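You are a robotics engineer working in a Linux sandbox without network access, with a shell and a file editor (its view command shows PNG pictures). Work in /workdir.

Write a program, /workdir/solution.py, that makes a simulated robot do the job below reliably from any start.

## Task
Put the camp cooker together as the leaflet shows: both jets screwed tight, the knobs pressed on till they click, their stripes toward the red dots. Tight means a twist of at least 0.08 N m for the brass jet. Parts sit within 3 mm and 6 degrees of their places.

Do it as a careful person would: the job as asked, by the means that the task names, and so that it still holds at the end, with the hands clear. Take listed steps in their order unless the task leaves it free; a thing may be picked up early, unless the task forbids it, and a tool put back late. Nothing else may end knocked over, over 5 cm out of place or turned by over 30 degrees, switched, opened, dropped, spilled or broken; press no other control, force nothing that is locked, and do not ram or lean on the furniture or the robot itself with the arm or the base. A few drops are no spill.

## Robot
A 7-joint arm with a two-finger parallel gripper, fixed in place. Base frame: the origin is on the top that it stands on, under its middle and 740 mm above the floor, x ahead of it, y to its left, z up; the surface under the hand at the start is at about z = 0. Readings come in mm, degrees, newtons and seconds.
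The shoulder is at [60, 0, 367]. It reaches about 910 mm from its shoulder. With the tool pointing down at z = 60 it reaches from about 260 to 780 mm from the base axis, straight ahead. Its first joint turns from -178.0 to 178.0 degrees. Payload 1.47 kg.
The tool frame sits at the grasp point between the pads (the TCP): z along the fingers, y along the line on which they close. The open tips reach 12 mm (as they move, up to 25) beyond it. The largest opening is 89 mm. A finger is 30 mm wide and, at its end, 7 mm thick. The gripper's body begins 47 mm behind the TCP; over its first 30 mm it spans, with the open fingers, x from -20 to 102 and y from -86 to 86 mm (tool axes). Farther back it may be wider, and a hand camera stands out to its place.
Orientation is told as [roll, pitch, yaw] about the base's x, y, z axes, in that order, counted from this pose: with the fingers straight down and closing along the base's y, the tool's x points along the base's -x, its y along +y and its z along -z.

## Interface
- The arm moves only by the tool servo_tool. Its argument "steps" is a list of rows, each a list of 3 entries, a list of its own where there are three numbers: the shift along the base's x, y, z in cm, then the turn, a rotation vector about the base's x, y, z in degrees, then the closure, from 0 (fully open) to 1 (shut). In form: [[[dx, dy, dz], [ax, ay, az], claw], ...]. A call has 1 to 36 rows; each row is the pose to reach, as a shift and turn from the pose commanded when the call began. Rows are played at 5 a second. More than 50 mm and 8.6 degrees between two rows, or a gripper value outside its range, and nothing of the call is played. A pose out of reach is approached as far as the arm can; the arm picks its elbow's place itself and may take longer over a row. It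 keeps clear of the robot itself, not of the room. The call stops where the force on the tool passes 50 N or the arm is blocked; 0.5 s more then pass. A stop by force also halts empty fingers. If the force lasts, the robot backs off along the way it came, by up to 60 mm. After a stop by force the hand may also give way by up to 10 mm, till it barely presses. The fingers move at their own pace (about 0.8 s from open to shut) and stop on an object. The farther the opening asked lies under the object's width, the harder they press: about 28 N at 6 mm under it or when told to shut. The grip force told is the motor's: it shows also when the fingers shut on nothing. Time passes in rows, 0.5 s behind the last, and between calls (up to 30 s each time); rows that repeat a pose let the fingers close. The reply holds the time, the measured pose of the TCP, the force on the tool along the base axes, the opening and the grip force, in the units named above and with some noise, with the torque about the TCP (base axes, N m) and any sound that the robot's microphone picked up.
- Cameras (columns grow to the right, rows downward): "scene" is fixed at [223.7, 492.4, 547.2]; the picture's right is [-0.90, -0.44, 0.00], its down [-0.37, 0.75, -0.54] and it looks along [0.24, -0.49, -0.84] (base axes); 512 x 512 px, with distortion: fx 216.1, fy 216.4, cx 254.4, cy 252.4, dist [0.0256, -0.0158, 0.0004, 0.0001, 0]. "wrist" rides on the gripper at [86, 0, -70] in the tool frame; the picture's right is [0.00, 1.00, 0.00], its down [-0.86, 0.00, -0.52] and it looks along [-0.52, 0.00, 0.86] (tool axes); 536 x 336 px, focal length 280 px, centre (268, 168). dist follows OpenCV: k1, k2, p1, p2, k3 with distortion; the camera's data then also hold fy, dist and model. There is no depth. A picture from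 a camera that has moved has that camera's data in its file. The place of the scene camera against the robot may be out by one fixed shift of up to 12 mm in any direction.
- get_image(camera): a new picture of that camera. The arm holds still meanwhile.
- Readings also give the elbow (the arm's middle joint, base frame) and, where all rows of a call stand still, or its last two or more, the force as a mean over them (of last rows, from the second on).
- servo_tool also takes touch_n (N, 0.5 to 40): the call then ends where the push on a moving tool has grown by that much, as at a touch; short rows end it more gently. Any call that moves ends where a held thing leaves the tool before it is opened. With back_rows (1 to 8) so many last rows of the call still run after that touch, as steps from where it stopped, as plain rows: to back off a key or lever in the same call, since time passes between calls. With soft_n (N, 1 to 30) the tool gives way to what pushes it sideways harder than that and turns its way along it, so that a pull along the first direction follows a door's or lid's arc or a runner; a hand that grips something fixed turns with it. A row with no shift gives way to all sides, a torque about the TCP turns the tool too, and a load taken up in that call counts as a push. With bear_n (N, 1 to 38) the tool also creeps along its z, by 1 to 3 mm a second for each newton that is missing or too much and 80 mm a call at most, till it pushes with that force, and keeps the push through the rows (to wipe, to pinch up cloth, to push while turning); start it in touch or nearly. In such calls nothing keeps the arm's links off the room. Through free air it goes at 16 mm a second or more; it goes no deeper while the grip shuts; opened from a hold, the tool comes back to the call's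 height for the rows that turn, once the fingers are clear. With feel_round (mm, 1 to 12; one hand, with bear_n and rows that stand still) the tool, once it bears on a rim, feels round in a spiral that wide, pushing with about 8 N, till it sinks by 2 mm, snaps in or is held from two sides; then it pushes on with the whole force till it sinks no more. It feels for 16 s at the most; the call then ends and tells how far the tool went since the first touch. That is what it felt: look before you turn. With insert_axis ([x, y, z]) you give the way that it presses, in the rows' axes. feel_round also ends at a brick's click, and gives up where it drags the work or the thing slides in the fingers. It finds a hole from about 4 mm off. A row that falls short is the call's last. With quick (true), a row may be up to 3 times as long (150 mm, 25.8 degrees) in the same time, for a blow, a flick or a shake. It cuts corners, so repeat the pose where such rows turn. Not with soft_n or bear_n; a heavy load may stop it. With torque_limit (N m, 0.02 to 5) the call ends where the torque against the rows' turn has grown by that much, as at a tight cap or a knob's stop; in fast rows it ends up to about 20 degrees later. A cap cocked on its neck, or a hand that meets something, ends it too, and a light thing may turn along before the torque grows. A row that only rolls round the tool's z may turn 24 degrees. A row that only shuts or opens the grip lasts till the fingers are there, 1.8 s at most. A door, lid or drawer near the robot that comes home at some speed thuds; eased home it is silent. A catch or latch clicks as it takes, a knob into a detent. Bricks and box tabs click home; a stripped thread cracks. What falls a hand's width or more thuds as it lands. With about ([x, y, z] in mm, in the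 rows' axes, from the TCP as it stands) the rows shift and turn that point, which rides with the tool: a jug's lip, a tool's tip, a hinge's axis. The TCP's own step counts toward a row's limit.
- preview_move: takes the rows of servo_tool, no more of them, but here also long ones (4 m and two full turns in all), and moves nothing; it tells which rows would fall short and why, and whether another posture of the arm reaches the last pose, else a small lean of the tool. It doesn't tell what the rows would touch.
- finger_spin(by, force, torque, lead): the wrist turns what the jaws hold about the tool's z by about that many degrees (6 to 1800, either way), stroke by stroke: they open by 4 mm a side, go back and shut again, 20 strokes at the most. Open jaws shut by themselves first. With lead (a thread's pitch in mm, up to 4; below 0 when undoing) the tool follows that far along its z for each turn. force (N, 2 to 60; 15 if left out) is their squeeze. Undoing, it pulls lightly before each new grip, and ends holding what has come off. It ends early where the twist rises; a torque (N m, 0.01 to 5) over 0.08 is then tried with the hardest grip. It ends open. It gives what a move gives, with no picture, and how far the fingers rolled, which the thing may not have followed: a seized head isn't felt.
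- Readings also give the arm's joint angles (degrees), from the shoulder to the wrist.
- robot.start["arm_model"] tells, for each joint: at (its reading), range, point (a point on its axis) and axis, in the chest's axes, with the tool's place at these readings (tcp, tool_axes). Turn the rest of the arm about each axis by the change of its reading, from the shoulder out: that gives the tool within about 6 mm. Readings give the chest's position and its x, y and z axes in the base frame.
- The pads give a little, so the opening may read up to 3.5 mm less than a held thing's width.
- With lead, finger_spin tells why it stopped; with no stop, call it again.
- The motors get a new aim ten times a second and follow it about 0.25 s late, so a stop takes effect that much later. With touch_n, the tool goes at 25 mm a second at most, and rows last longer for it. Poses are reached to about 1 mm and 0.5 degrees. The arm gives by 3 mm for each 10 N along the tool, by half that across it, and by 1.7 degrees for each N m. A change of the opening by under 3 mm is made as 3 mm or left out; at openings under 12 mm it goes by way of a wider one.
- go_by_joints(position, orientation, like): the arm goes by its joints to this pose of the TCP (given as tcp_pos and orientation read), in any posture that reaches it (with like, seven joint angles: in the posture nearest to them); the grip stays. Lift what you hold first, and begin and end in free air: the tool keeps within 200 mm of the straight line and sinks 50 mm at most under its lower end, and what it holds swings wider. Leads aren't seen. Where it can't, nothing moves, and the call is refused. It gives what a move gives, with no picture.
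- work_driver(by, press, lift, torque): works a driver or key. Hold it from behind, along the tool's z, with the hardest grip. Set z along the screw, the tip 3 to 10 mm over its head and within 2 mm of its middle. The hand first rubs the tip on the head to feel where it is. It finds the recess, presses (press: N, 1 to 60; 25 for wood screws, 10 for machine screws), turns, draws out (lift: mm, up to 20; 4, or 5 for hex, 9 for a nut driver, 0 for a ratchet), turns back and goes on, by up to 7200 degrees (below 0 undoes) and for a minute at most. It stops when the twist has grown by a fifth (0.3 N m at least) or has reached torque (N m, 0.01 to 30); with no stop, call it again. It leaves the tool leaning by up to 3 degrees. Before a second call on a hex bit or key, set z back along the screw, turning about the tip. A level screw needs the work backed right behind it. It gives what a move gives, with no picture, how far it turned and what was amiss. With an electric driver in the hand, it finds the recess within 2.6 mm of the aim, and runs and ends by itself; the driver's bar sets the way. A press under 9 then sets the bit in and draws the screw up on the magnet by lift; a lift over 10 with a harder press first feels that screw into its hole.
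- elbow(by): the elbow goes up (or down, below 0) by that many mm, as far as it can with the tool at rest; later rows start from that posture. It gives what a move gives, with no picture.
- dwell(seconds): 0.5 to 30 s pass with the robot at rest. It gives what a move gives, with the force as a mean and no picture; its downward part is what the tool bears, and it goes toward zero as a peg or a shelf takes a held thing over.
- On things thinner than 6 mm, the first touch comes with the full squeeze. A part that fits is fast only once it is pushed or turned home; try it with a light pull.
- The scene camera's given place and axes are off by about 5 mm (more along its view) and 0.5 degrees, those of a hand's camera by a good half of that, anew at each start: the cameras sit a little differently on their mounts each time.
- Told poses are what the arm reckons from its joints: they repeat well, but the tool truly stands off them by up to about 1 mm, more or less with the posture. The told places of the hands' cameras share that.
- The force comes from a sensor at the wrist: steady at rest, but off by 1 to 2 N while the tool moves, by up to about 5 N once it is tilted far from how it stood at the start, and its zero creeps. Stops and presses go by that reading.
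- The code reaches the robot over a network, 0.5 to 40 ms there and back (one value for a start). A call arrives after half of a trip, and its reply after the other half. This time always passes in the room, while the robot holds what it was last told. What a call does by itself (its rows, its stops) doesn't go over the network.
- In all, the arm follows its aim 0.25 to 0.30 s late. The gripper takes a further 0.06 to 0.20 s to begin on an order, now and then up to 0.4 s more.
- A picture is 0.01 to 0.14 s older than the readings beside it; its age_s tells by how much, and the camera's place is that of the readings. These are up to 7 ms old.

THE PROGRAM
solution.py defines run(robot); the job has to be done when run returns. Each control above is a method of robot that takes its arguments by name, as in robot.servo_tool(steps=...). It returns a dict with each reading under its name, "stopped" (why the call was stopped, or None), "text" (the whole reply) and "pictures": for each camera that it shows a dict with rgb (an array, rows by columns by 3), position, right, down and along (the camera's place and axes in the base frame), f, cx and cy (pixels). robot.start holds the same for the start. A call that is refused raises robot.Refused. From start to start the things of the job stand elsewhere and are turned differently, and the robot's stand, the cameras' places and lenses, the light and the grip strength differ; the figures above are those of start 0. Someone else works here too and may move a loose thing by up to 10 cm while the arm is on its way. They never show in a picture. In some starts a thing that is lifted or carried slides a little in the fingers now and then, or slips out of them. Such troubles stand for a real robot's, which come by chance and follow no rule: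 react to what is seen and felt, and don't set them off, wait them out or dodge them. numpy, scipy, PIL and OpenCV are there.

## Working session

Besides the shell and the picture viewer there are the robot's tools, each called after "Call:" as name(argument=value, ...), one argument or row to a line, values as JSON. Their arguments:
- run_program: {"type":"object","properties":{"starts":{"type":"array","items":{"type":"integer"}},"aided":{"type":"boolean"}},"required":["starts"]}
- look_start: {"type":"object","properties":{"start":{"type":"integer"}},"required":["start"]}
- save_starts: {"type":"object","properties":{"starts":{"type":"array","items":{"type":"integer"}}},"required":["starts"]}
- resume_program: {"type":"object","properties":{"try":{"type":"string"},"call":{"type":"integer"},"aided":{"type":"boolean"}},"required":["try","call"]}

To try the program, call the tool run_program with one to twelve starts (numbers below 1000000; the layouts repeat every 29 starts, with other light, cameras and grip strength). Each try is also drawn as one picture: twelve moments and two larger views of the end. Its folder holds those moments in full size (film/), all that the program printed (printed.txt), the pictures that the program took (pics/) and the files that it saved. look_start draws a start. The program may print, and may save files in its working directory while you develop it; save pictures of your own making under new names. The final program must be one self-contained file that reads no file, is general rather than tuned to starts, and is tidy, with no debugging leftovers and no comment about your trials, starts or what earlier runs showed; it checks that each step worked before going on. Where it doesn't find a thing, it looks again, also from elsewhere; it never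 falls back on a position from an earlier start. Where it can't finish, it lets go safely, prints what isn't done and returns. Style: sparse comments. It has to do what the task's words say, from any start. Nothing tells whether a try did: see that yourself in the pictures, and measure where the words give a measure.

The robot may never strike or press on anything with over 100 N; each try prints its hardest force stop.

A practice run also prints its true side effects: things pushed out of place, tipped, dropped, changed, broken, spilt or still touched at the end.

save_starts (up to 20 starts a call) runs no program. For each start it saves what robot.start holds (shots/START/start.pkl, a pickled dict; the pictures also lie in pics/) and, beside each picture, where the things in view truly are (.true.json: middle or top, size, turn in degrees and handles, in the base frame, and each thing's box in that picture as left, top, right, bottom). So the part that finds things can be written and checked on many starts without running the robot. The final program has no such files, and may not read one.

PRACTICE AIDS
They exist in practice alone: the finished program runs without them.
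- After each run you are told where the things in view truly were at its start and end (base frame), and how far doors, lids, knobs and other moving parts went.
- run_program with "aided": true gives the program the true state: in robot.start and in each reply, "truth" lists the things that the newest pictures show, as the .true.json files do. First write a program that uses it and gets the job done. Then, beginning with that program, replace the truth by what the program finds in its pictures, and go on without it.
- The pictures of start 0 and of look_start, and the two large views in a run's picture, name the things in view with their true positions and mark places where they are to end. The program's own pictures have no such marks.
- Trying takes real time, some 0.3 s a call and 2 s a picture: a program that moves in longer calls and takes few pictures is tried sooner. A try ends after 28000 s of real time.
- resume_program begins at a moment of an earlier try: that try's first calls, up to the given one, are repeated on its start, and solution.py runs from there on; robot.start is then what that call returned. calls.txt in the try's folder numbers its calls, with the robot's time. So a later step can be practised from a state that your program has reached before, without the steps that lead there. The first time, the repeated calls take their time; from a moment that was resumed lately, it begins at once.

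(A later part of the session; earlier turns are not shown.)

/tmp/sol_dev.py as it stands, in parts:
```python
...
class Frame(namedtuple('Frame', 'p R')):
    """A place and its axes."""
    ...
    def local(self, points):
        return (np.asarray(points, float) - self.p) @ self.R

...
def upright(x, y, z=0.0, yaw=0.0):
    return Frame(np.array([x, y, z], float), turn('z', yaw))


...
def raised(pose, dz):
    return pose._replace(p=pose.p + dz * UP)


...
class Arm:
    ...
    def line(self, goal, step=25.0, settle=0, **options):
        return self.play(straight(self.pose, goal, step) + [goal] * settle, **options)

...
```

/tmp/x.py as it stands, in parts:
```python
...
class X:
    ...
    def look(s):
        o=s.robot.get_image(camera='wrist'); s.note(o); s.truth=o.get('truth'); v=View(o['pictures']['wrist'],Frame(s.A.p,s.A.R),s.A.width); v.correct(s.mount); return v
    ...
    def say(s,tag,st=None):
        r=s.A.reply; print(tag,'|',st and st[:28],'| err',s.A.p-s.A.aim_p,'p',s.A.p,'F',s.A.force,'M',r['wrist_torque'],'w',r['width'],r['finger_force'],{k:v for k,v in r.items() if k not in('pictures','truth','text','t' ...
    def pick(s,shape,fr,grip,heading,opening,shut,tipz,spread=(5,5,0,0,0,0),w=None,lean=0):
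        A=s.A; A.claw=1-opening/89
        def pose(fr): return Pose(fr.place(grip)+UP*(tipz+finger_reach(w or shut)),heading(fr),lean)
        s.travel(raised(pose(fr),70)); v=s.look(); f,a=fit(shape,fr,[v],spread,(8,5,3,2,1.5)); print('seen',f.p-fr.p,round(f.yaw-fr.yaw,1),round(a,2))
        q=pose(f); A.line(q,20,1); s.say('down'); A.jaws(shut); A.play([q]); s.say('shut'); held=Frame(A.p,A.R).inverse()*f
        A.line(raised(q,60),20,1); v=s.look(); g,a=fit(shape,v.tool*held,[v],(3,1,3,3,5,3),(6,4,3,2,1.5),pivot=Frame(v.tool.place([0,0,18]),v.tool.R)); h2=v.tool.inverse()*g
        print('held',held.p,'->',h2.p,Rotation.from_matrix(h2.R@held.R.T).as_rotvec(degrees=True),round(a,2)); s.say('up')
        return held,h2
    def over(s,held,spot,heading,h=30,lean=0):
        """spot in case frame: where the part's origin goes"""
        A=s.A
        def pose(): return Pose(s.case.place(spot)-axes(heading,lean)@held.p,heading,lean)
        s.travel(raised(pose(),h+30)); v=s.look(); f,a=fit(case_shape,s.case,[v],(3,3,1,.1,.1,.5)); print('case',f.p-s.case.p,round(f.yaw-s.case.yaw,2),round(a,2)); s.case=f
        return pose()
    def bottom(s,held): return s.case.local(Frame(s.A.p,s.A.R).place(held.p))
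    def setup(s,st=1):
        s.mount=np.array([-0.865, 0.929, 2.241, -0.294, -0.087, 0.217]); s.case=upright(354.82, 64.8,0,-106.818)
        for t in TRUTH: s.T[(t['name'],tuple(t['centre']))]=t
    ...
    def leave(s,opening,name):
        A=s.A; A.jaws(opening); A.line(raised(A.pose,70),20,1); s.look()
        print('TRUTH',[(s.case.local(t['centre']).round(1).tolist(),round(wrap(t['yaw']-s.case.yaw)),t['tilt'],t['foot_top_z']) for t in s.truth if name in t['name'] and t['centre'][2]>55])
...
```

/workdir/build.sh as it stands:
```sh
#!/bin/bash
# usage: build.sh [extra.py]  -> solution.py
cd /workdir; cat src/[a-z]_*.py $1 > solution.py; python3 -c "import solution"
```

```bash
cd /workdir; cat xbase.py dev.py t_find.py; cat x6.py; cat ik.py
```

```text
import json
np.set_printoptions(precision=2,suppress=True,linewidth=170)
CAM=np.array([86.4,-0.7,-70.3]); SIGHT=np.array([-0.5167,0,0.8562])
class X:
    def __init__(s,robot,cal=None):
        s.robot=robot; s.A=Arm(robot); s.mount=np.zeros(6); s.T={}; s.note(robot.start)
    def note(s,o):
        for t in o.get('truth',[]): s.T[(t['name'],tuple(t['centre']))]=t
    def look(s):
        o=s.robot.get_image(camera='wrist'); s.note(o); s.truth=o.get('truth'); v=View(o['pictures']['wrist'],Frame(s.A.p,s.A.R),s.A.width); v.correct(s.mount); return v
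    def go(s,q):
        st=s.A.play(swing(s.A.pose,q)+[q]); 
        if st: print('STOP',st)
    def start(s):
        A=s.A; c=[t for t in s.T.values() if t['name']=='cooker case'][0]
        A.line(raised(A.pose,max(0,370-A.p[2])),40); b=polar(A.p)[1]
        A.read(s.robot.go_by_joints(position=from_polar(430,b,380).tolist(),orientation=[0,0,wrap(b+180)],like=[b,-15,0,125,0,70,0])); A.resync()
        for b in (-60,50): s.go(Pose(from_polar(430,b,380),b,-18)); s.look()
        C=np.array(c['centre'],float); C[2]=55; b=polar(C)[1]; V=[]
        for dh,lean,h in ((100,-10,170),(0,-20,190),(0,10,130),(-100,-10,170)):
            R=axes(b+dh,lean); cam=R@CAM; al=R@SIGHT+R@[.856,0,.517]*.15
            q=Pose(C-al*(h+cam[2])/-al[2]-cam,b+dh,lean)
            while not reachable(q): q=q._replace(p=q.p+5*unit(b))
            s.go(q); V.append(s.look())
        s.case,s.mount=calibrate(case_shape,[find_case([v])[0] for v in V],V)
        print('CAL',repr(s.mount.round(3).tolist()),s.case.p.round(2).tolist(),round(s.case.yaw,3))
    def part(s,name,i=0):
        t=sorted([t for t in s.T.values() if t['name']==name and t['foot_top_z'][0]<20],key=lambda t:-abs(polar(t['centre'])[0]-400)*-1)[i]
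        return upright(*t['centre'][:2],0,t['yaw'])
    def travel(s,q,z=220):
        A=s.A; a=A.pose; a2=raised(a,max(0,z-a.p[2])); q2=raised(q,max(0,z-q.p[2]))
        st=A.play(straight(a,a2,35)+swing(a2,q2)+straight(q2,q,30)+[q])
        if st: print('STOP',st)
    def say(s,tag,st=None):
        r=s.A.reply; print(tag,'|',st and st[:28],'| err',s.A.p-s.A.aim_p,'p',s.A.p,'F',s.A.force,'M',r['wrist_torque'],'w',r['width'],r['finger_force'],{k:v for k,v in r.items() if k not in('pictures','truth','text','t','tcp_pos','orientation','wrist_force','wrist_torque','width','finger_force','joint angles','elbow','chest position','chest axes','stopped','mean force') and 'joints' not in k and 'stopped' not in k})
    def pick(s,shape,fr,grip,heading,opening,shut,tipz,spread=(5,5,0,0,0,0),w=None,lean=0):
        A=s.A; A.claw=1-opening/89
        def pose(fr): return Pose(fr.place(grip)+UP*(tipz+finger_reach(w or shut)),heading(fr),lean)
        s.travel(raised(pose(fr),70)); v=s.look(); f,a=fit(shape,fr,[v],spread,(8,5,3,2,1.5)); print('seen',f.p-fr.p,round(f.yaw-fr.yaw,1),round(a,2))
        q=pose(f); A.line(q,20,1); s.say('down'); A.jaws(shut); A.play([q]); s.say('shut'); held=Frame(A.p,A.R).inverse()*f
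        A.line(raised(q,60),20,1); v=s.look(); g,a=fit(shape,v.tool*held,[v],(3,1,3,3,5,3),(6,4,3,2,1.5),pivot=Frame(v.tool.place([0,0,18]),v.tool.R)); h2=v.tool.inverse()*g
        print('held',held.p,'->',h2.p,Rotation.from_matrix(h2.R@held.R.T).as_rotvec(degrees=True),round(a,2)); s.say('up')
        return held,h2
    def over(s,held,spot,heading,h=30,lean=0):
        """spot in case frame: where the part's origin goes"""
        A=s.A
        def pose(): return Pose(s.case.place(spot)-axes(heading,lean)@held.p,heading,lean)
        s.travel(raised(pose(),h+30)); v=s.look(); f,a=fit(case_shape,s.case,[v],(3,3,1,.1,.1,.5)); print('case',f.p-s.case.p,round(f.yaw-s.case.yaw,2),round(a,2)); s.case=f
        return pose()
    def bottom(s,held): return s.case.local(Frame(s.A.p,s.A.R).place(held.p))
    def setup(s,st=1):
        s.mount=np.array([-0.865, 0.929, 2.241, -0.294, -0.087, 0.217]); s.case=upright(354.82, 64.8,0,-106.818)
        for t in TRUTH: s.T[(t['name'],tuple(t['centre']))]=t
    def put(s,held,spot,heading,depth,opening,name,n=4):
        A=s.A; q=s.over(held,np.array(spot,float),heading,h=depth+10); A.line(raised(q,depth+3),20,2); print('above',s.bottom(held)); s.look()
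        st=A.line(raised(q,-3),2.0,touch_n=n); s.say('touch',st); print('at',s.bottom(held))
        if opening: s.leave(opening,name)
    def leave(s,opening,name):
        A=s.A; A.jaws(opening); A.line(raised(A.pose,70),20,1); s.look()
        print('TRUTH',[(s.case.local(t['centre']).round(1).tolist(),round(wrap(t['yaw']-s.case.yaw)),t['tilt'],t['foot_top_z']) for t in s.truth if name in t['name'] and t['centre'][2]>55])
TRUTH=[{'name': 'cooker case', 'centre': [351.0, 59.0, 39.0], 'size': [356.0, 210.0, 77.0], 'yaw': -107.0, 'tilt': 0, 'foot_top_z': [0.0, 77.0]}, {'name': 'drip dish', 'centre': [312.0, 544.0, 7.0], 'size': [89.0, 89.0, 14.0], 'yaw': 102.0, 'tilt': 0, 'foot_top_z': [0.0, 14.0]}, {'name': 'large burner ring', 'centre': [315.0, -477.0, 17.0], 'size': [54.0, 53.0, 34.0], 'yaw': -54.0, 'tilt': 0, 'foot_top_z': [0.0, 34.0]}, {'name': 'large burner cap', 'centre': [165.0, -400.0, 8.0], 'size': [58.0, 58.0, 15.0], 'yaw': -10.0, 'tilt': 0, 'foot_top_z': [0.0, 15.0]}, {'name': 'pan support', 'centre': [62.0, 320.0, 31.0], 'size': [90.0, 90.0, 62.0], 'yaw': -16.0, 'tilt': 0, 'foot_top_z': [0.0, 62.0]}, {'name': 'drip dish', 'centre': [435.0, -272.0, 7.0], 'size': [89.0, 89.0, 14.0], 'yaw': -112.0, 'tilt': 0, 'foot_top_z': [0.0, 14.0]}, {'name': 'small burner ring', 'centre': [247.0, -222.0, 17.0], 'size': [44.0, 43.0, 34.0], 'yaw': 168.0, 'tilt': 0, 'foot_top_z': [0.0, 34.0]}, {'name': 'small burner cap', 'centre': [254.0, -380.0, 8.0], 'size': [48.0, 48.0, 15.0], 'yaw': 148.0, 'tilt': 0, 'foot_top_z': [0.0, 15.0]}, {'name': 'pan support', 'centre': [450.0, -444.0, 31.0], 'size': [90.0, 90.0, 62.0], 'yaw': 154.0, 'tilt': 0, 'foot_top_z': [0.0, 62.0]}, {'name': 'wind shield', 'centre': [244.0, 368.0, 49.0], 'size': [140.0, 6.0, 85.0], 'yaw': -94.0, 'tilt': 2, 'foot_top_z':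 [6.0, 91.0]}, {'name': 'wind shield', 'centre': [286.0, 365.0, 49.0], 'size': [140.0, 6.0, 85.0], 'yaw': -94.0, 'tilt': 2, 'foot_top_z': [6.0, 91.0]}, {'name': 'wind shield', 'centre': [328.0, 362.0, 49.0], 'size': [140.0, 6.0, 85.0], 'yaw': -94.0, 'tilt': 2, 'foot_top_z': [6.0, 91.0]}, {'name': 'wind shield', 'centre': [370.0, 359.0, 49.0], 'size': [140.0, 6.0, 85.0], 'yaw': -94.0, 'tilt': 2, 'foot_top_z': [6.0, 91.0]}, {'name': 'gas knob', 'centre': [23.0, -282.0, 13.0], 'size': [30.0, 30.0, 25.0], 'yaw': -66.0, 'tilt': 0, 'foot_top_z': [0.0, 25.0]}, {'name': 'brass jet', 'centre': [311.0, -296.0, 7.0], 'size': [16.0, 16.0, 13.0], 'yaw': 131.0, 'tilt': 0, 'foot_top_z': [0.0, 13.0]}, {'name': 'gas knob', 'centre': [540.0, -293.0, 13.0], 'size': [30.0, 30.0, 25.0], 'yaw': 34.0, 'tilt': 0, 'foot_top_z': [0.0, 25.0]}, {'name': 'cooker leaflet', 'centre': [641.0, 11.0, 133.0], 'size': [420.0, 193.0, 265.0], 'yaw': -89.0, 'tilt': 0, 'foot_top_z': [0.0, 265.0]}, {'name': 'shield rack', 'centre': [306.0, 364.0, 13.0], 'size': [114.0, 154.0, 26.0], 'yaw': -94.0, 'tilt': 0, 'foot_top_z': [0.0, 26.0]}, {'name': 'brass jet', 'centre': [161.0, -166.0, 7.0], 'size': [16.0, 16.0, 13.0], 'yaw': -71.0, 'tilt': 0, 'foot_top_z': [0.0, 13.0]}]
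import json,glob,os,cv2,numpy as np,sys
np.set_printoptions(precision=2,suppress=True,linewidth=170)
def picture(f):
    j=json.load(open(f[:-4]+'.json')); j={k:(np.array(v) if isinstance(v,list) else v) for k,v in j.items()}
    j['rgb']=cv2.imread(f)[:,:,::-1].copy(); return j
def dataset(run):
    fs=sorted(glob.glob(f'runs/{run}/pics/*wrist.png'))[1:]; log=json.load(open(f'runs/{run}/log.json'))
    T={}
    for l in log:
        for t in l['truth']: T[(t['name'],tuple(t['centre']))]=t
    return [picture(f) for f in fs],log,list(T.values())
def load():
    g={'__name__':'sol'}
    src=''.join(open(f).read() for f in sorted(glob.glob('/workdir/src/[a-z]_*.py'))); open('/tmp/sol_dev.py','w').write(src); exec(compile(src,'/tmp/sol_dev.py','exec'),g); return g
def view_of(S,p,opening=89):
    from scipy.spatial.transform import Rotation as Rot
    cam=S['Frame'](p['position'],Rot.from_matrix(np.c_[p['right'],p['down'],p['along']]).as_matrix())
    a=np.array([-.5167,0,.8562]); inl=S['Frame'](np.array([86.4,-.75,-70.3]),np.c_[[0,1,0],np.cross(a,[0,1,0]),a])
    return S['View'](p,cam*inl.inverse(),opening)
def overlay(S,v,items,k=4,box=None,size=None,gamma=.7):
    im=(255*(np.clip(v.rgb[:,:,::-1],0,255)/255)**gamma).astype(np.uint8); im[v.free==0]=im[v.free==0]*.7+[60,0,0]
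    U=[v.project(S['moved'](sh(fr.local(v.camera.p)),fr)[:,:3]) for sh,fr in items]
    if box is None:
        A=np.vstack(U); lo=np.clip(A.min(0)-8,0,[500,300]); hi=np.clip(A.max(0)+8,lo+20,[536,336]); box=(int(lo[0]),int(lo[1]),int(hi[0]),int(hi[1]))
    x0,y0,x1,y1=box
    if size: k=size/max(x1-x0,y1-y0)
    im=cv2.resize(im[y0:y1,x0:x1],None,fx=k,fy=k,interpolation=cv2.INTER_CUBIC)
    for u in np.vstack(U) if U else []:
        if np.abs(u).max()<2000: cv2.circle(im,(int(((u[0]-x0+.5)*k-.5)*8),int(((u[1]-y0+.5)*k-.5)*8)),9,(0,0,255),-1,cv2.LINE_AA,3)
    return im
def sheet(ims,cols,out='/workdir/v/a.png'):
    h=max(i.shape[0] for i in ims); w=max(i.shape[1] for i in ims); M=np.zeros(((len(ims)+cols-1)//cols*h,cols*w,3),np.uint8)
    for k,i in enumerate(ims): M[k//cols*h:k//cols*h+i.shape[0],k%cols*w:k%cols*w+i.shape[1]]=i
    cv2.imwrite(out,M)
def shot_truth(s):
    T={}
    for f in glob.glob(f'/workdir/shots/{s}/pics/*.true.json'):
        j=json.load(open(f)); j=[v for v in j.values() if isinstance(v,list) and v and isinstance(v[0],dict)][0]
        for t in j: T[t['name'],tuple(t['centre'])]=t
    return list(T.values())
from dev import *
import pickle,time
S=load(); globals().update({k:v for k,v in S.items() if k[0]!='_'}); cal=pickle.load(open('cal.pkl','rb'))
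ALL=[JET]*2+[DISH]*2+list(RINGS)+list(CAPS)+[SUPPORT]*2+[KNOB]*2+[SHIELD]*4
for st in map(int,sys.argv[1:]):
    P,log,T=dataset(f'009_start{st}'); V=[view_of(S,p) for p in P]; case=Frame(*cal[f'009_start{st}'][1])
    for v in V: v.correct(cal[f'009_start{st}'][0])
    t0=time.time(); top=TopView(V,(-150,-750),(850,750)); q=case.local(np.insert(top.points,2,0,axis=-1)); x,y=top.points.transpose(2,0,1)
    allowed=~((abs(q[...,0])<186)&(abs(q[...,1])<110))&~((x<130)&(y>-125)&(y<210))
    lf=top.peaks(LEAFLET,2,allowed&(x>400)&(x<680)); l=[t for t in T+shot_truth(st) if 'leaflet' in t['name']][0]
    print(st,'leaflet',[(round(s,2),upright(*l['centre'][:2],0,l['yaw']).local(f.p)[:2].round(),float(f.yaw.round()-l['yaw'])) for s,f in lf])
    q=lf[0][1].local(np.insert(top.points,2,0,axis=-1)); allowed&=~((abs(q[...,0])<212)&(q[...,1]>0))
    parts=find_parts(top,ALL,allowed); out=[]
    for p in parts:
        t=min([t for t in T+shot_truth(st) if t['name']==p.kind.name],key=lambda t:np.hypot(*(p.frame.p-t['centre'])[:2]))
        d=np.hypot(*(p.frame.p-t['centre'])[:2]); a=wrap(p.frame.yaw-t['yaw']-90*(p.kind is KNOB),p.kind.symmetry) if p.kind.symmetry else 0
        if d>4 or abs(a)>4: out.append((p.kind.name,round(d,1),round(a)))
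    print('  ',len(parts),round(time.time()-t0,1),out,[k.name for k in set(ALL) if ALL.count(k)>sum(p.kind is k for p in parts)])
def run(robot):
    s=X(robot); s.setup(); A=s.A; A.claw=1-54/89
    def j(t): print(t,round(A.reply['t'],1),A.p,A.reply['joint angles'],A.reply['elbow'],'post',np.hypot(A.reply['elbow'][0]+110,A.reply['elbow'][1]-160).round())
    def gbj(q):
        b=polar(q.p)[1]; o=A.read(robot.go_by_joints(position=q.p.tolist(),orientation=Rotation.from_matrix(axes(q.heading,q.lean)@np.diag([-1,1,-1])).as_euler('xyz',degrees=True).tolist(),like=[b,-20,0,150,0,45,-twist(q)])); A.resync(); return o
    s.go(Pose(from_polar(330,-90,230),30,0)); j('swing')
    o=A.read(robot.elbow(by=100)); j('elbow'); print(o['text'][-120:])
    s.go(Pose(from_polar(330,70,230),-50,0)); j('swing')
    o=A.read(robot.elbow(by=100)); j('elbow')
    o=gbj(Pose(from_polar(330,-80,230),50,0)); j('gbj'); print(o['text'][-160:])
    for b in (-90,-70,-45,-20,0):
        gbj(Pose(from_polar(330,b,200),b,0)); j('gbj')
        A.line(Pose(from_polar(235,b,150),b,0),30)
        for z in range(160,400,10):
            st=A.line(Pose(from_polar(235,b,z),b,0),10)
            if st or 'reach' in A.reply['text']: break
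        j('lim%d'%b); A.line(Pose(from_polar(330,b,200),b,0),30)
import numpy as np
from scipy.spatial.transform import Rotation as Rot
S=np.array([60,0,367.]); LIM=np.array([[-175,175],[-116,118],[-175,175],[-3,181],[-175,175],[-95,178],[-175,175]])
def Rz(a): c,s=np.cos(a),np.sin(a); return np.array([[c,-s,0],[s,c,0],[0,0,1]])
def Ry(a): c,s=np.cos(a),np.sin(a); return np.array([[c,0,s],[0,1,0],[-s,0,c]])
UP=np.array([52.5,0,293.]); FO=np.array([-77.5,0,342.5]); HA=np.array([-76,0,246.8]); T0=np.diag([-1.,-1,1])
def fk(q):
    q=np.radians(q); A=Rz(q[0])@Ry(q[1])@Rz(q[2]); E=S+A@UP; B=A@Ry(q[3]); W=E+B@FO; C=B@Rz(q[4])@Ry(q[5])
    return W+C@HA, C@Rz(q[6])@T0, E, W
def wrap(a): return (a+180)%360-180
def ik(p,R,q7):
    C=R@T0@Rz(-np.radians(q7)); W=p-C@HA; d=W-S; L=np.linalg.norm(d); out=[]
    a,b=np.linalg.norm(UP),np.linalg.norm(FO); c=(L*L-a*a-b*b)/(2*a*b)
    if abs(c)>1: return out
    q4=np.arccos(c)+np.arctan2(UP[0],UP[2])-np.arctan2(FO[0],FO[2])
    v=Ry(-q4)@UP+FO; e=C.T@d; h=np.hypot(e[0],e[2])
    if abs(v[2])>h: return out
    for sg in (1,-1):
        q6=sg*np.arccos(v[2]/h)-np.arctan2(e[0],e[2]); f=Ry(q6)@e
        q5=np.arctan2(v[1],v[0])-np.arctan2(f[1],f[0])
        A=C@Ry(-q6)@Rz(-q5)@Ry(-q4)
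        for s2 in (1,-1):
            q2=s2*np.arccos(np.clip(A[2,2],-1,1)); q1=np.arctan2(s2*A[1,2],s2*A[0,2]); q3=np.arctan2(s2*A[2,1],-s2*A[2,0])
            q=wrap(np.degrees([q1,q2,q3,q4,q5,q6,0])); q[6]=q7; q[3]=np.degrees(q4)
            out.append(q)
    return out
```

```bash
cd /workdir; ls shots shots/1 runs runs/012_start1 | head -80; python3 tools_mont.py v/a.png 3 0.9 shots/0/pics/*scene.png shots/1/pics/*scene.png shots/6/pics/*scene.png shots/7/pics/*scene.png shots/15/pics/*scene.png shots/17/pics/*scene.png; cat tools_mont.py
```

```text
runs:
002_start1
003_start1
004_start1
005_start17
006_start17
007_start17
008_start0
008_start7
009_start0
009_start1
009_start2
009_start3
009_start4
009_start5
009_start6
009_start7
009_start8
009_start9
010_start1
011_start1
012_start1
013_start1
014_start1
015_start1

runs/012_start1:
calls.txt
film
film.png
pics
printed.txt
solution.py

shots:
0
1
10
11
12
13
14
15
16
17
18
19
2
3
4
5
6
7
8
9

shots/1:
pics
start.pkl
import sys, cv2, numpy as np
def mont(files, out, cols, scale=1.0):
    ims=[cv2.imread(f) for f in files]
    ims=[cv2.resize(i,None,fx=scale,fy=scale,interpolation=cv2.INTER_CUBIC if scale>1 else cv2.INTER_AREA) for i in ims]
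    h=max(i.shape[0] for i in ims); w=max(i.shape[1] for i in ims)
    rows=(len(ims)+cols-1)//cols
    M=np.zeros((rows*h,cols*w,3),np.uint8)
    for k,i in enumerate(ims):
        M[k//cols*h:k//cols*h+i.shape[0],k%cols*w:k%cols*w+i.shape[1]]=i
        cv2.putText(M,str(k),(k%cols*w+3,k//cols*h+14),0,0.5,(0,255,255),1)
    cv2.imwrite(out,M)
if __name__=='__main__':
    mont(sys.argv[4:],sys.argv[1],int(sys.argv[2]),float(sys.argv[3]))
```

View /workdir/v/a.png

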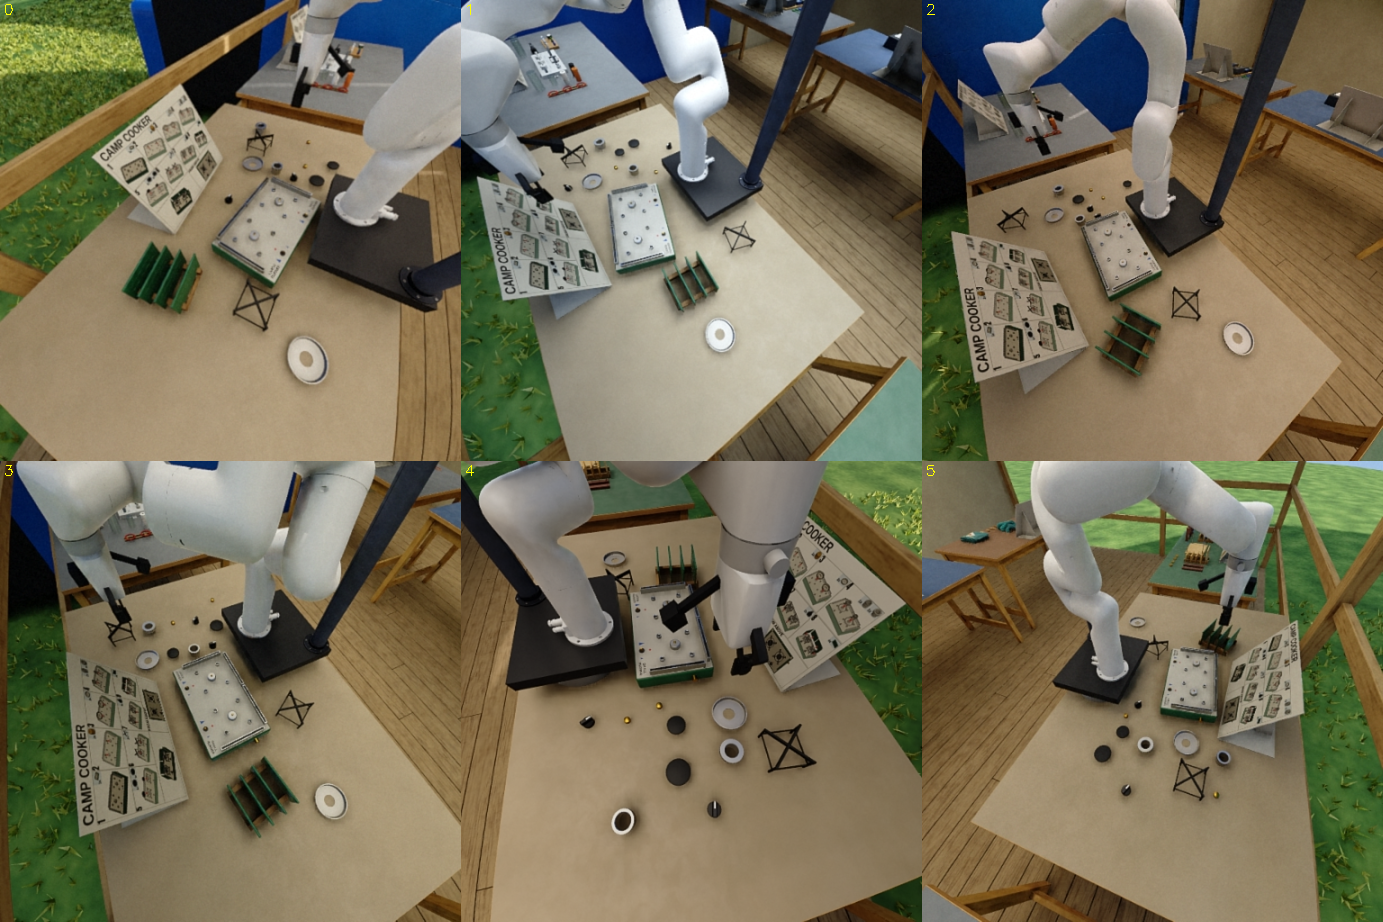

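```bash
cd /workdir; cat > x7.py <<'E'
def run(robot):
    s=X(robot); s.setup(); A=s.A; A.claw=1-54/89
    fr=upright(23,-282,0,24)
    held,h2=s.pick(knob_shape,fr,(0,0,0),lambda f:f.yaw,30,0,11.3,spread=(5,5,0,0,0,8),w=10)
    held=Frame(held.p*[1,0,1],held.R)
    q=s.over(held,np.array([-80,-85,55.3]),s.case.yaw+90,h=22); A.line(raised(q,16),20,2); print('above',s.bottom(held)); s.look()
    st=A.line(raised(q,-3),1.5,touch_n=3); s.say('touch',st); print('at',s.bottom(held))
    for n in (8,12,12,10):
        st=A.line(raised(A.pose,-9),0.7,touch_n=n); s.say('press',st); print('at',s.bottom(held))
        if 'click' in A.reply['text']: break
    print(A.reply['text'])
    s.leave(30,'knob')
    fr=upright(370,359,6,-94+180)
    held,h2=s.pick(shield_shape,fr,(0,0,0),lambda f:f.yaw,28,0,62,spread=(5,5,0,0,0,4),w=6)
    A.line(raised(A.pose,60),20,1); s.look(); print([t for t in s.truth if 'shield' in t['name'] and t['centre'][2]>60])
    held=Frame(held.p*[1,0,1],held.R)
    q=s.over(held,np.array([-159.9,5.1,55.3]),s.case.yaw+90,h=30); A.line(raised(q,22),20,2); print('above',s.bottom(held)); s.look()
    print([(s.case.local(t['centre']),t) for t in s.truth if 'shield' in t['name'] and t['centre'][2]>60])
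    st=A.line(raised(q,-5),2,touch_n=3); s.say('touch',st); print('at',s.bottom(held)); s.look()
    if s.bottom(held)[2]<65: s.leave(28,'shield')
E
cat xbase.py x7.py >/tmp/x.py; ./build.sh /tmp/x.py
```

```text
(no output)
```

Call:
resume_program(
  try="012_start1",
  call=97,
  aided=true,
)

```text
start 1: the program ran to its end; ended at 314 s after 37 calls; force stops 0; side effects: none; picture: runs/016_start1/film.png
truly, at the start (base frame, mm): cooker case middle [351.0, 59.0, 39.0], turned -107.0 degrees; drip dish middle [312.0, 544.0, 7.0], turned 102.0 degrees; large burner ring middle [315.0, -477.0, 17.0], turned -54.0 degrees; large burner cap middle [165.0, -400.0, 8.0], turned -10.0 degrees; pan support middle [62.0, 320.0, 31.0], turned -16.0 degrees; drip dish middle [435.0, -272.0, 7.0], turned -112.0 degrees; small burner ring middle [247.0, -222.0, 17.0], turned 168.0 degrees; small burner cap middle [254.0, -380.0, 8.0], turned 148.0 degrees; pan support middle [450.0, -444.0, 31.0], turned 154.0 degrees; wind shield middle [244.0, 368.0, 49.0], turned -94.0 degrees; wind shield middle [286.0, 365.0, 49.0], turned -94.0 degrees; wind shield middle [328.0, 362.0, 49.0], turned -94.0 degrees; wind shield middle [370.0, 359.0, 49.0], turned -94.0 degrees; gas knob middle [23.0, -282.0, 13.0], turned -66.0 degrees; gas knob middle [540.0, -293.0, 13.0], turned 34.0 degrees; cooker leaflet middle [641.0, 11.0, 133.0], turned -89.0 degrees
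truly, at the end (base frame, mm): cooker case middle [351.0, 59.0, 39.0], turned -107.0 degrees; drip dish middle [312.0, 544.0, 7.0], turned 102.0 degrees; pan support middle [341.0, -14.0, 86.0], turned -107.0 degrees; drip dish middle [340.0, -14.0, 62.0], turned -95.0 degrees; small burner ring middle [340.0, -14.0, 74.0], turned -161.0 degrees; small burner cap middle [340.0, -15.0, 93.0], turned -167.0 degrees; pan support middle [450.0, -444.0, 31.0], turned 154.0 degrees; wind shield middle [245.0, 368.0, 49.0], turned -94.0 degrees; wind shield middle [287.0, 365.0, 49.0], turned -94.0 degrees; wind shield middle [328.0, 362.0, 49.0], turned -94.0 degrees; wind shield middle [407.0, 217.0, 98.0], turned 163.0 degrees; gas knob middle [297.0, 166.0, 71.0], turned -106.0 degrees; shield rack middle [306.0, 363.0, 13.0], turned -94.0 degrees; cooker leaflet middle [641.0, 11.0, 133.0], turned -89.0 degrees
2  0.17] -0.01 0.96
above [-79.38 -84.42  71.53]
touch | stopped in row 11: the force | err [0. 0. 0.] p [298.  165.1  94. ] F [ 0.  -0.3  1.9] M [0.0, 0.02, 0.0] w 10.0 27.8 {}
at [-79.63 -84.29  58.03]
press | stopped in row 3: the force  | err [0. 0. 0.] p [298.5 165.5  94. ] F [-0.8 -0.2  2.7] M [0.01, 0.01, 0.01] w 10.0 27.6 {}
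at [-80.15 -83.93  58.03]
press | stopped in row 4: the force  | err [0. 0. 0.] p [298.5 165.4  93.9] F [-2.8 -0.6  7. ] M [-0.06, 0.06, 0.0] w 10.0 28.1 {}
at [-80.31 -83.9   57.93]
press | stopped in row 4: the force  | err [0. 0. 0.] p [298.5 165.4  93.9] F [-2.9 -0.8  7.4] M [-0.04, 0.08, 0.02] w 10.0 28.3 {}
at [-80.31 -83.9   57.93]
press | stopped in row 4: the force  | err [0. 0. 0.] p [298.5 165.8  93.6] F [-2.1 -1.   6.2] M [0.03, 0.03, 0.03] w 10.0 28.1 {}
at [-80.38 -84.14  57.63]
t: 288.5
tcp_pos: [298.5, 165.8, 93.6]
orientation: [0.3, -0.2, 163.1]
wrist_force: [-2.1, -1.0, 6.2]
wrist_torque: [0.03, 0.03, 0.03]
width: 10.0
finger_force: 28.1
joint angles: [-74.2, -6.9, 115.6, 163.9, 25.2, 14.8, 33.9]
elbow: [90.0, 69.1, 655.0]
joints allow a turn about the tool's z of: [20.0, -220.0]
chest position: [0.2, 0.0, 367.0]
chest axes: [[1.0, 0.0, 0.0001], [0.0, 1.0, 0.0], [-0.0001, 0.0, 1.0]]
stopped in row 4: the force on the tool changed by as much as was asked; the commanded pose now lies on the row's line, as far along as the tool got
TRUTH [([-80.3, -85.1, 70.8], 1, 0, [58.0, 83.0])]
seen [ 0.91 -1.51 -0.  ] 0.5 0.78
down | None | err [-1.51 -0.59 -0.07] p [369.4 356.9  92.6] F [ 0.1 -0.4  0.5] M [0.07, 0.02, 0.01] w 26.7 0.1 {}
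shut | None | err [-0.41 -1.29 -0.37] p [370.5 356.2  92.3] F [-0.04 -0.38  0.61] M [0.09, 0.02, -0.01] w 5.7 26.7 {}
held [ 1.01  0.79 86.3 ] -> [ 1.13 -1.19 87.78] [ 1.37  0.23 -0.29] 0.85
up | None | err [-1.21 -0.39  0.03] p [369.7 357.1 152.7] F [ 0.1 -0.5 -0.7] M [0.08, 0.02, 0.02] w 5.7 27.0 {}
[{'name': 'wind shield', 'centre': [369.0, 360.0, 170.0], 'size': [140.0, 6.0, 85.0], 'yaw': -93.0, 'tilt': 1, 'foot_top_z': [127.0, 212.0]}]
case [ 0.08 -0.09 -0.11] 0.0 0.73
above [-159.15    4.58   76.48]
[(array([-160.06,    5.6 ,  118.98]), {'name': 'wind shield', 'centre': [407.0, 216.0, 119.0], 'size': [140.0, 6.0, 85.0], 'yaw': 163.0, 'tilt': 1, 'foot_top_z': [76.0, 162.0]})]
touch | stopped in row 13: the force | err [0. 0. 0.] p [404.8 216.  141.4] F [-0.1 -0.3  0.4] M [0.06, -0.04, 0.02] w 5.7 26.6 {}
at [-159.59    4.81   55.08]
TRUTH [([-161.0, 5.3, 98.0], -90, 0, [55.0, 140.0])]
```

```bash
cd /workdir; ls runs/016_start1/pics | head -40; tail -42 runs/016_start1/calls.txt | cut -c1-110; python3 tools_mont.py v/a.png 3 0.9 $(ls runs/016_start1/pics/*wrist.png | tail -12)
```

```text
120_wrist.json
120_wrist.png
122_wrist.json
122_wrist.png
127_wrist.json
127_wrist.png
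130_wrist.json
130_wrist.png
132_wrist.json
132_wrist.png
140_wrist.json
140_wrist.png
143_wrist.json
143_wrist.png
148_wrist.json
148_wrist.png
150_wrist.json
150_wrist.png
152_wrist.json
152_wrist.png
154_wrist.json
154_wrist.png
156_wrist.json
156_wrist.png
160_wrist.json
160_wrist.png
93 258.3 s get_image
94 260.7 s servo_tool
95 261.8 s servo_tool
96 263.3 s servo_tool
97 263.1 s get_image
98 268.4 s servo_tool
99 268.4 s get_image
100 269.9 s servo_tool
101 271.0 s servo_tool
102 271.7 s servo_tool
103 273.3 s servo_tool
104 273.3 s get_image
105 279.5 s servo_tool
106 279.5 s get_image
107 280.8 s servo_tool
108 280.8 s get_image
109 283.6 s servo_tool
110 284.6 s servo_tool
111 285.9 s servo_tool
112 287.2 s servo_tool
113 288.5 s servo_tool
114 290.6 s servo_tool
115 292.2 s servo_tool
116 292.3 s get_image
117 296.6 s servo_tool
118 296.6 s get_image
119 298.1 s servo_tool
120 299.2 s servo_tool
121 300.0 s servo_tool
122 301.3 s servo_tool
123 301.3 s get_image
124 302.8 s servo_tool
125 302.8 s get_image
126 306.8 s servo_tool
127 306.8 s get_image
128 308.1 s servo_tool
129 308.1 s get_image
130 311.3 s servo_tool
131 311.3 s get_image
132 312.0 s servo_tool
133 313.5 s servo_tool
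134 313.5 s get_image
```

View /workdir/v/a.png

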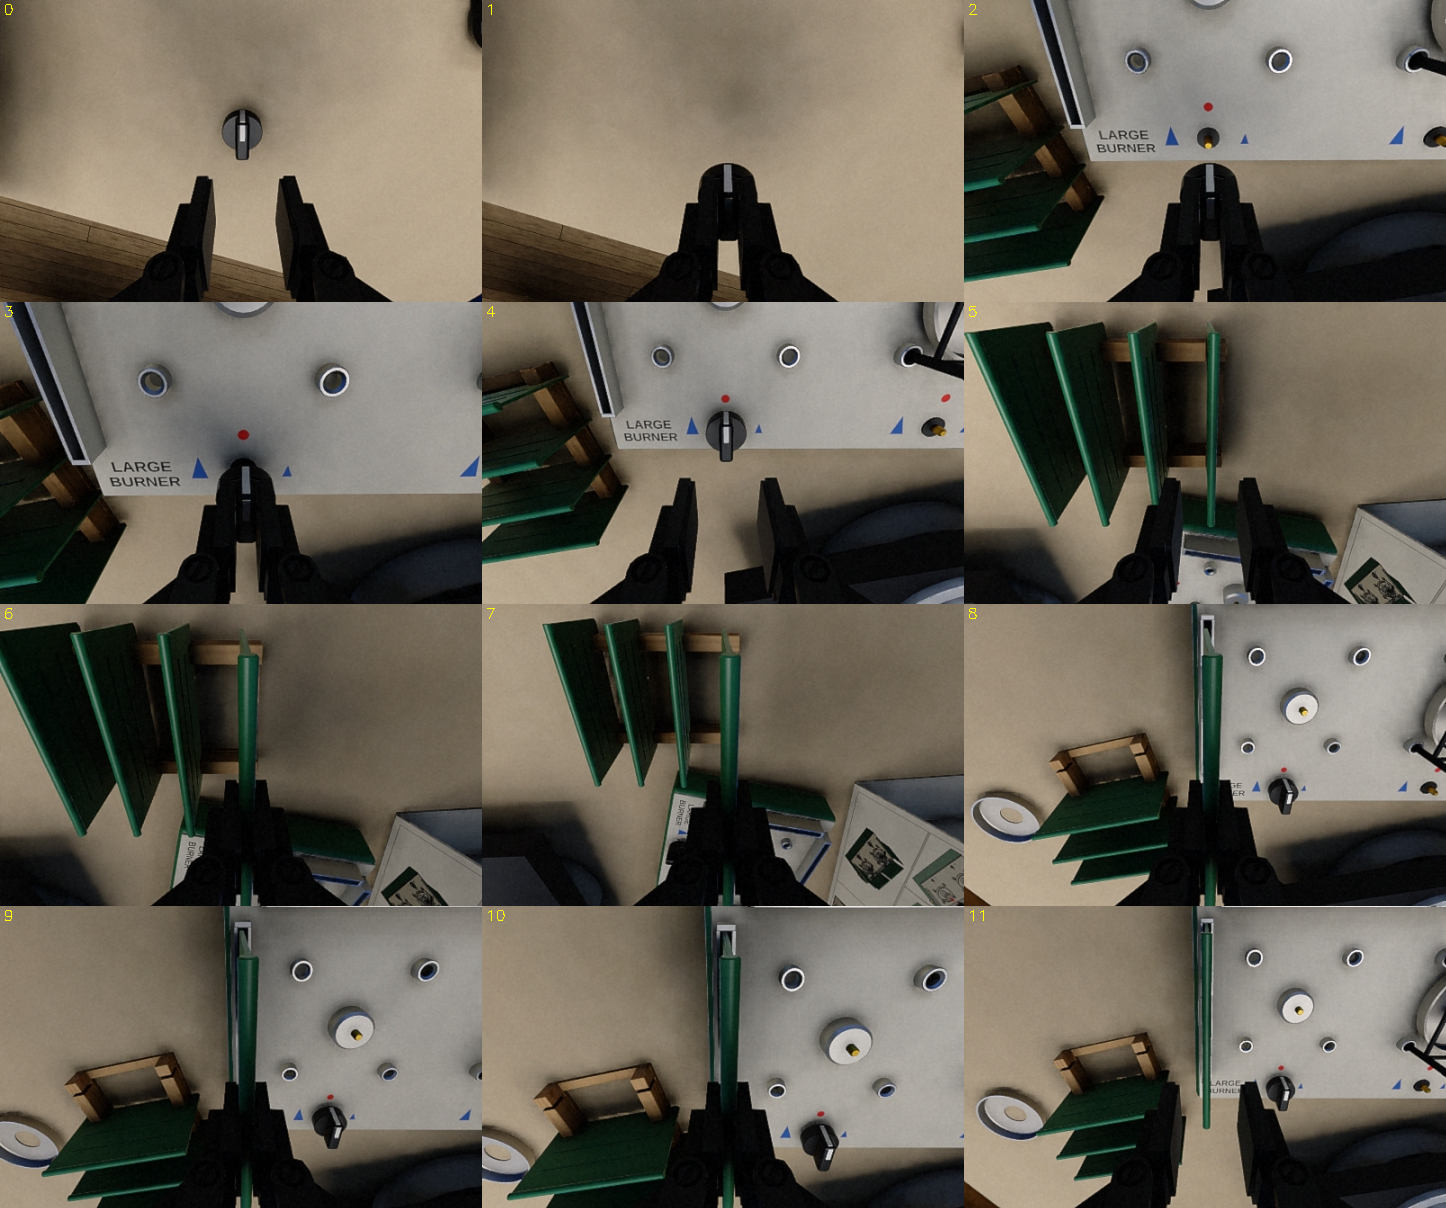

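```bash
cd /workdir; cat > x8.py <<'E'
def run(robot):
    s=X(robot); s.setup(); A=s.A; A.claw=1.0
    z0=A.p[2]; q=A.pose
    for k in range(1,18):
        st=A.line(raised(q,-k),5); print(k,round(A.p[2]-z0,1),A.force,A.width,st,[l for l in A.reply['text'].split('\n')[12:]])
        if st or A.force[2]>42: break
    print(list(A.reply))
    A.line(raised(q,-2),3,1); s.say('back')
    s.leave(30,'knob')
E
cat xbase.py x8.py >/tmp/x.py; ./build.sh /tmp/x.py
```

```text
(no output)
```

Call:
resume_program(
  try="016_start1",
  call=109,
  aided=true,
)

```text
start 1: the program ran to its end; ended at 291 s after 9 calls; force stops 1, the hardest at 55 N; side effects: none; picture: runs/017_start1/film.png
truly, at the start (base frame, mm): cooker case middle [351.0, 59.0, 39.0], turned -107.0 degrees; drip dish middle [312.0, 544.0, 7.0], turned 102.0 degrees; large burner ring middle [315.0, -477.0, 17.0], turned -54.0 degrees; large burner cap middle [165.0, -400.0, 8.0], turned -10.0 degrees; pan support middle [62.0, 320.0, 31.0], turned -16.0 degrees; drip dish middle [435.0, -272.0, 7.0], turned -112.0 degrees; small burner ring middle [247.0, -222.0, 17.0], turned 168.0 degrees; small burner cap middle [254.0, -380.0, 8.0], turned 148.0 degrees; pan support middle [450.0, -444.0, 31.0], turned 154.0 degrees; wind shield middle [244.0, 368.0, 49.0], turned -94.0 degrees; wind shield middle [286.0, 365.0, 49.0], turned -94.0 degrees; wind shield middle [328.0, 362.0, 49.0], turned -94.0 degrees; wind shield middle [370.0, 359.0, 49.0], turned -94.0 degrees; gas knob middle [23.0, -282.0, 13.0], turned -66.0 degrees; gas knob middle [540.0, -293.0, 13.0], turned 34.0 degrees; cooker leaflet middle [641.0, 11.0, 133.0], turned -89.0 degrees
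truly, at the end (base frame, mm): cooker case middle [351.0, 59.0, 39.0], turned -107.0 degrees; drip dish middle [312.0, 544.0, 7.0], turned 102.0 degrees; large burner ring middle [315.0, -477.0, 17.0], turned -54.0 degrees; pan support middle [341.0, -14.0, 86.0], turned -107.0 degrees; drip dish middle [340.0, -14.0, 62.0], turned -95.0 degrees; small burner cap middle [340.0, -15.0, 93.0], turned -167.0 degrees; pan support middle [450.0, -444.0, 31.0], turned 154.0 degrees; wind shield middle [244.0, 368.0, 49.0], turned -94.0 degrees; wind shield middle [286.0, 365.0, 49.0], turned -94.0 degrees; wind shield middle [328.0, 362.0, 49.0], turned -94.0 degrees; wind shield middle [370.0, 359.0, 49.0], turned -94.0 degrees; gas knob middle [297.0, 166.0, 70.0], turned -107.0 degrees; gas knob middle [540.0, -293.0, 13.0], turned 34.0 degrees; shield rack middle [306.0, 364.0, 13.0], turned -94.0 degrees; cooker leaflet middle [641.0, 11.0, 133.0], turned -89.0 degrees
1 0.1 [-3.1 -1.1 10.7] 10.0 None []
2 -0.1 [-6.1 -2.8 21.9] 10.0 None []
3 -1.2 [-9.8 -4.7 30.4] 10.0 None ['heard: snap']
4 -1.3 [-11.8  -5.9  36.8] 10.0 None []
5 -1.3 [-2.5 -2.1  7.3] 10.0 stopped in row 1: the force on the tool passed its limit at 55 N (the readings are from after the stop); the commanded pose is now the measured one ['stops so far: 1, the hardest at 55 N', 'stopped in row 1: the force on the tool passed its limit at 55 N (the readings are from after the stop); the commanded pose is now the measured one']
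['stopped', 'text', 't', 'tcp_pos', 'orientation', 'wrist_force', 'wrist_torque', 'width', 'finger_force', 'joint angles', 'elbow', "joints allow a turn about the tool's z of", 'chest position', 'chest axes', 'stops so far', 'stopped in row 1', 'truth', 'pictures']
back | None | err [0.  0.3 0.7] p [297.9 165.7  92.6] F [-6.1 -3.8 16.6] M [0.01, -0.03, 0.01] w 10.0 28.0 {'stops so far': '1, the hardest at 55 N'}
TRUTH [([-80.1, -84.6, 70.0], 0, 0, [57.0, 82.0])]
```

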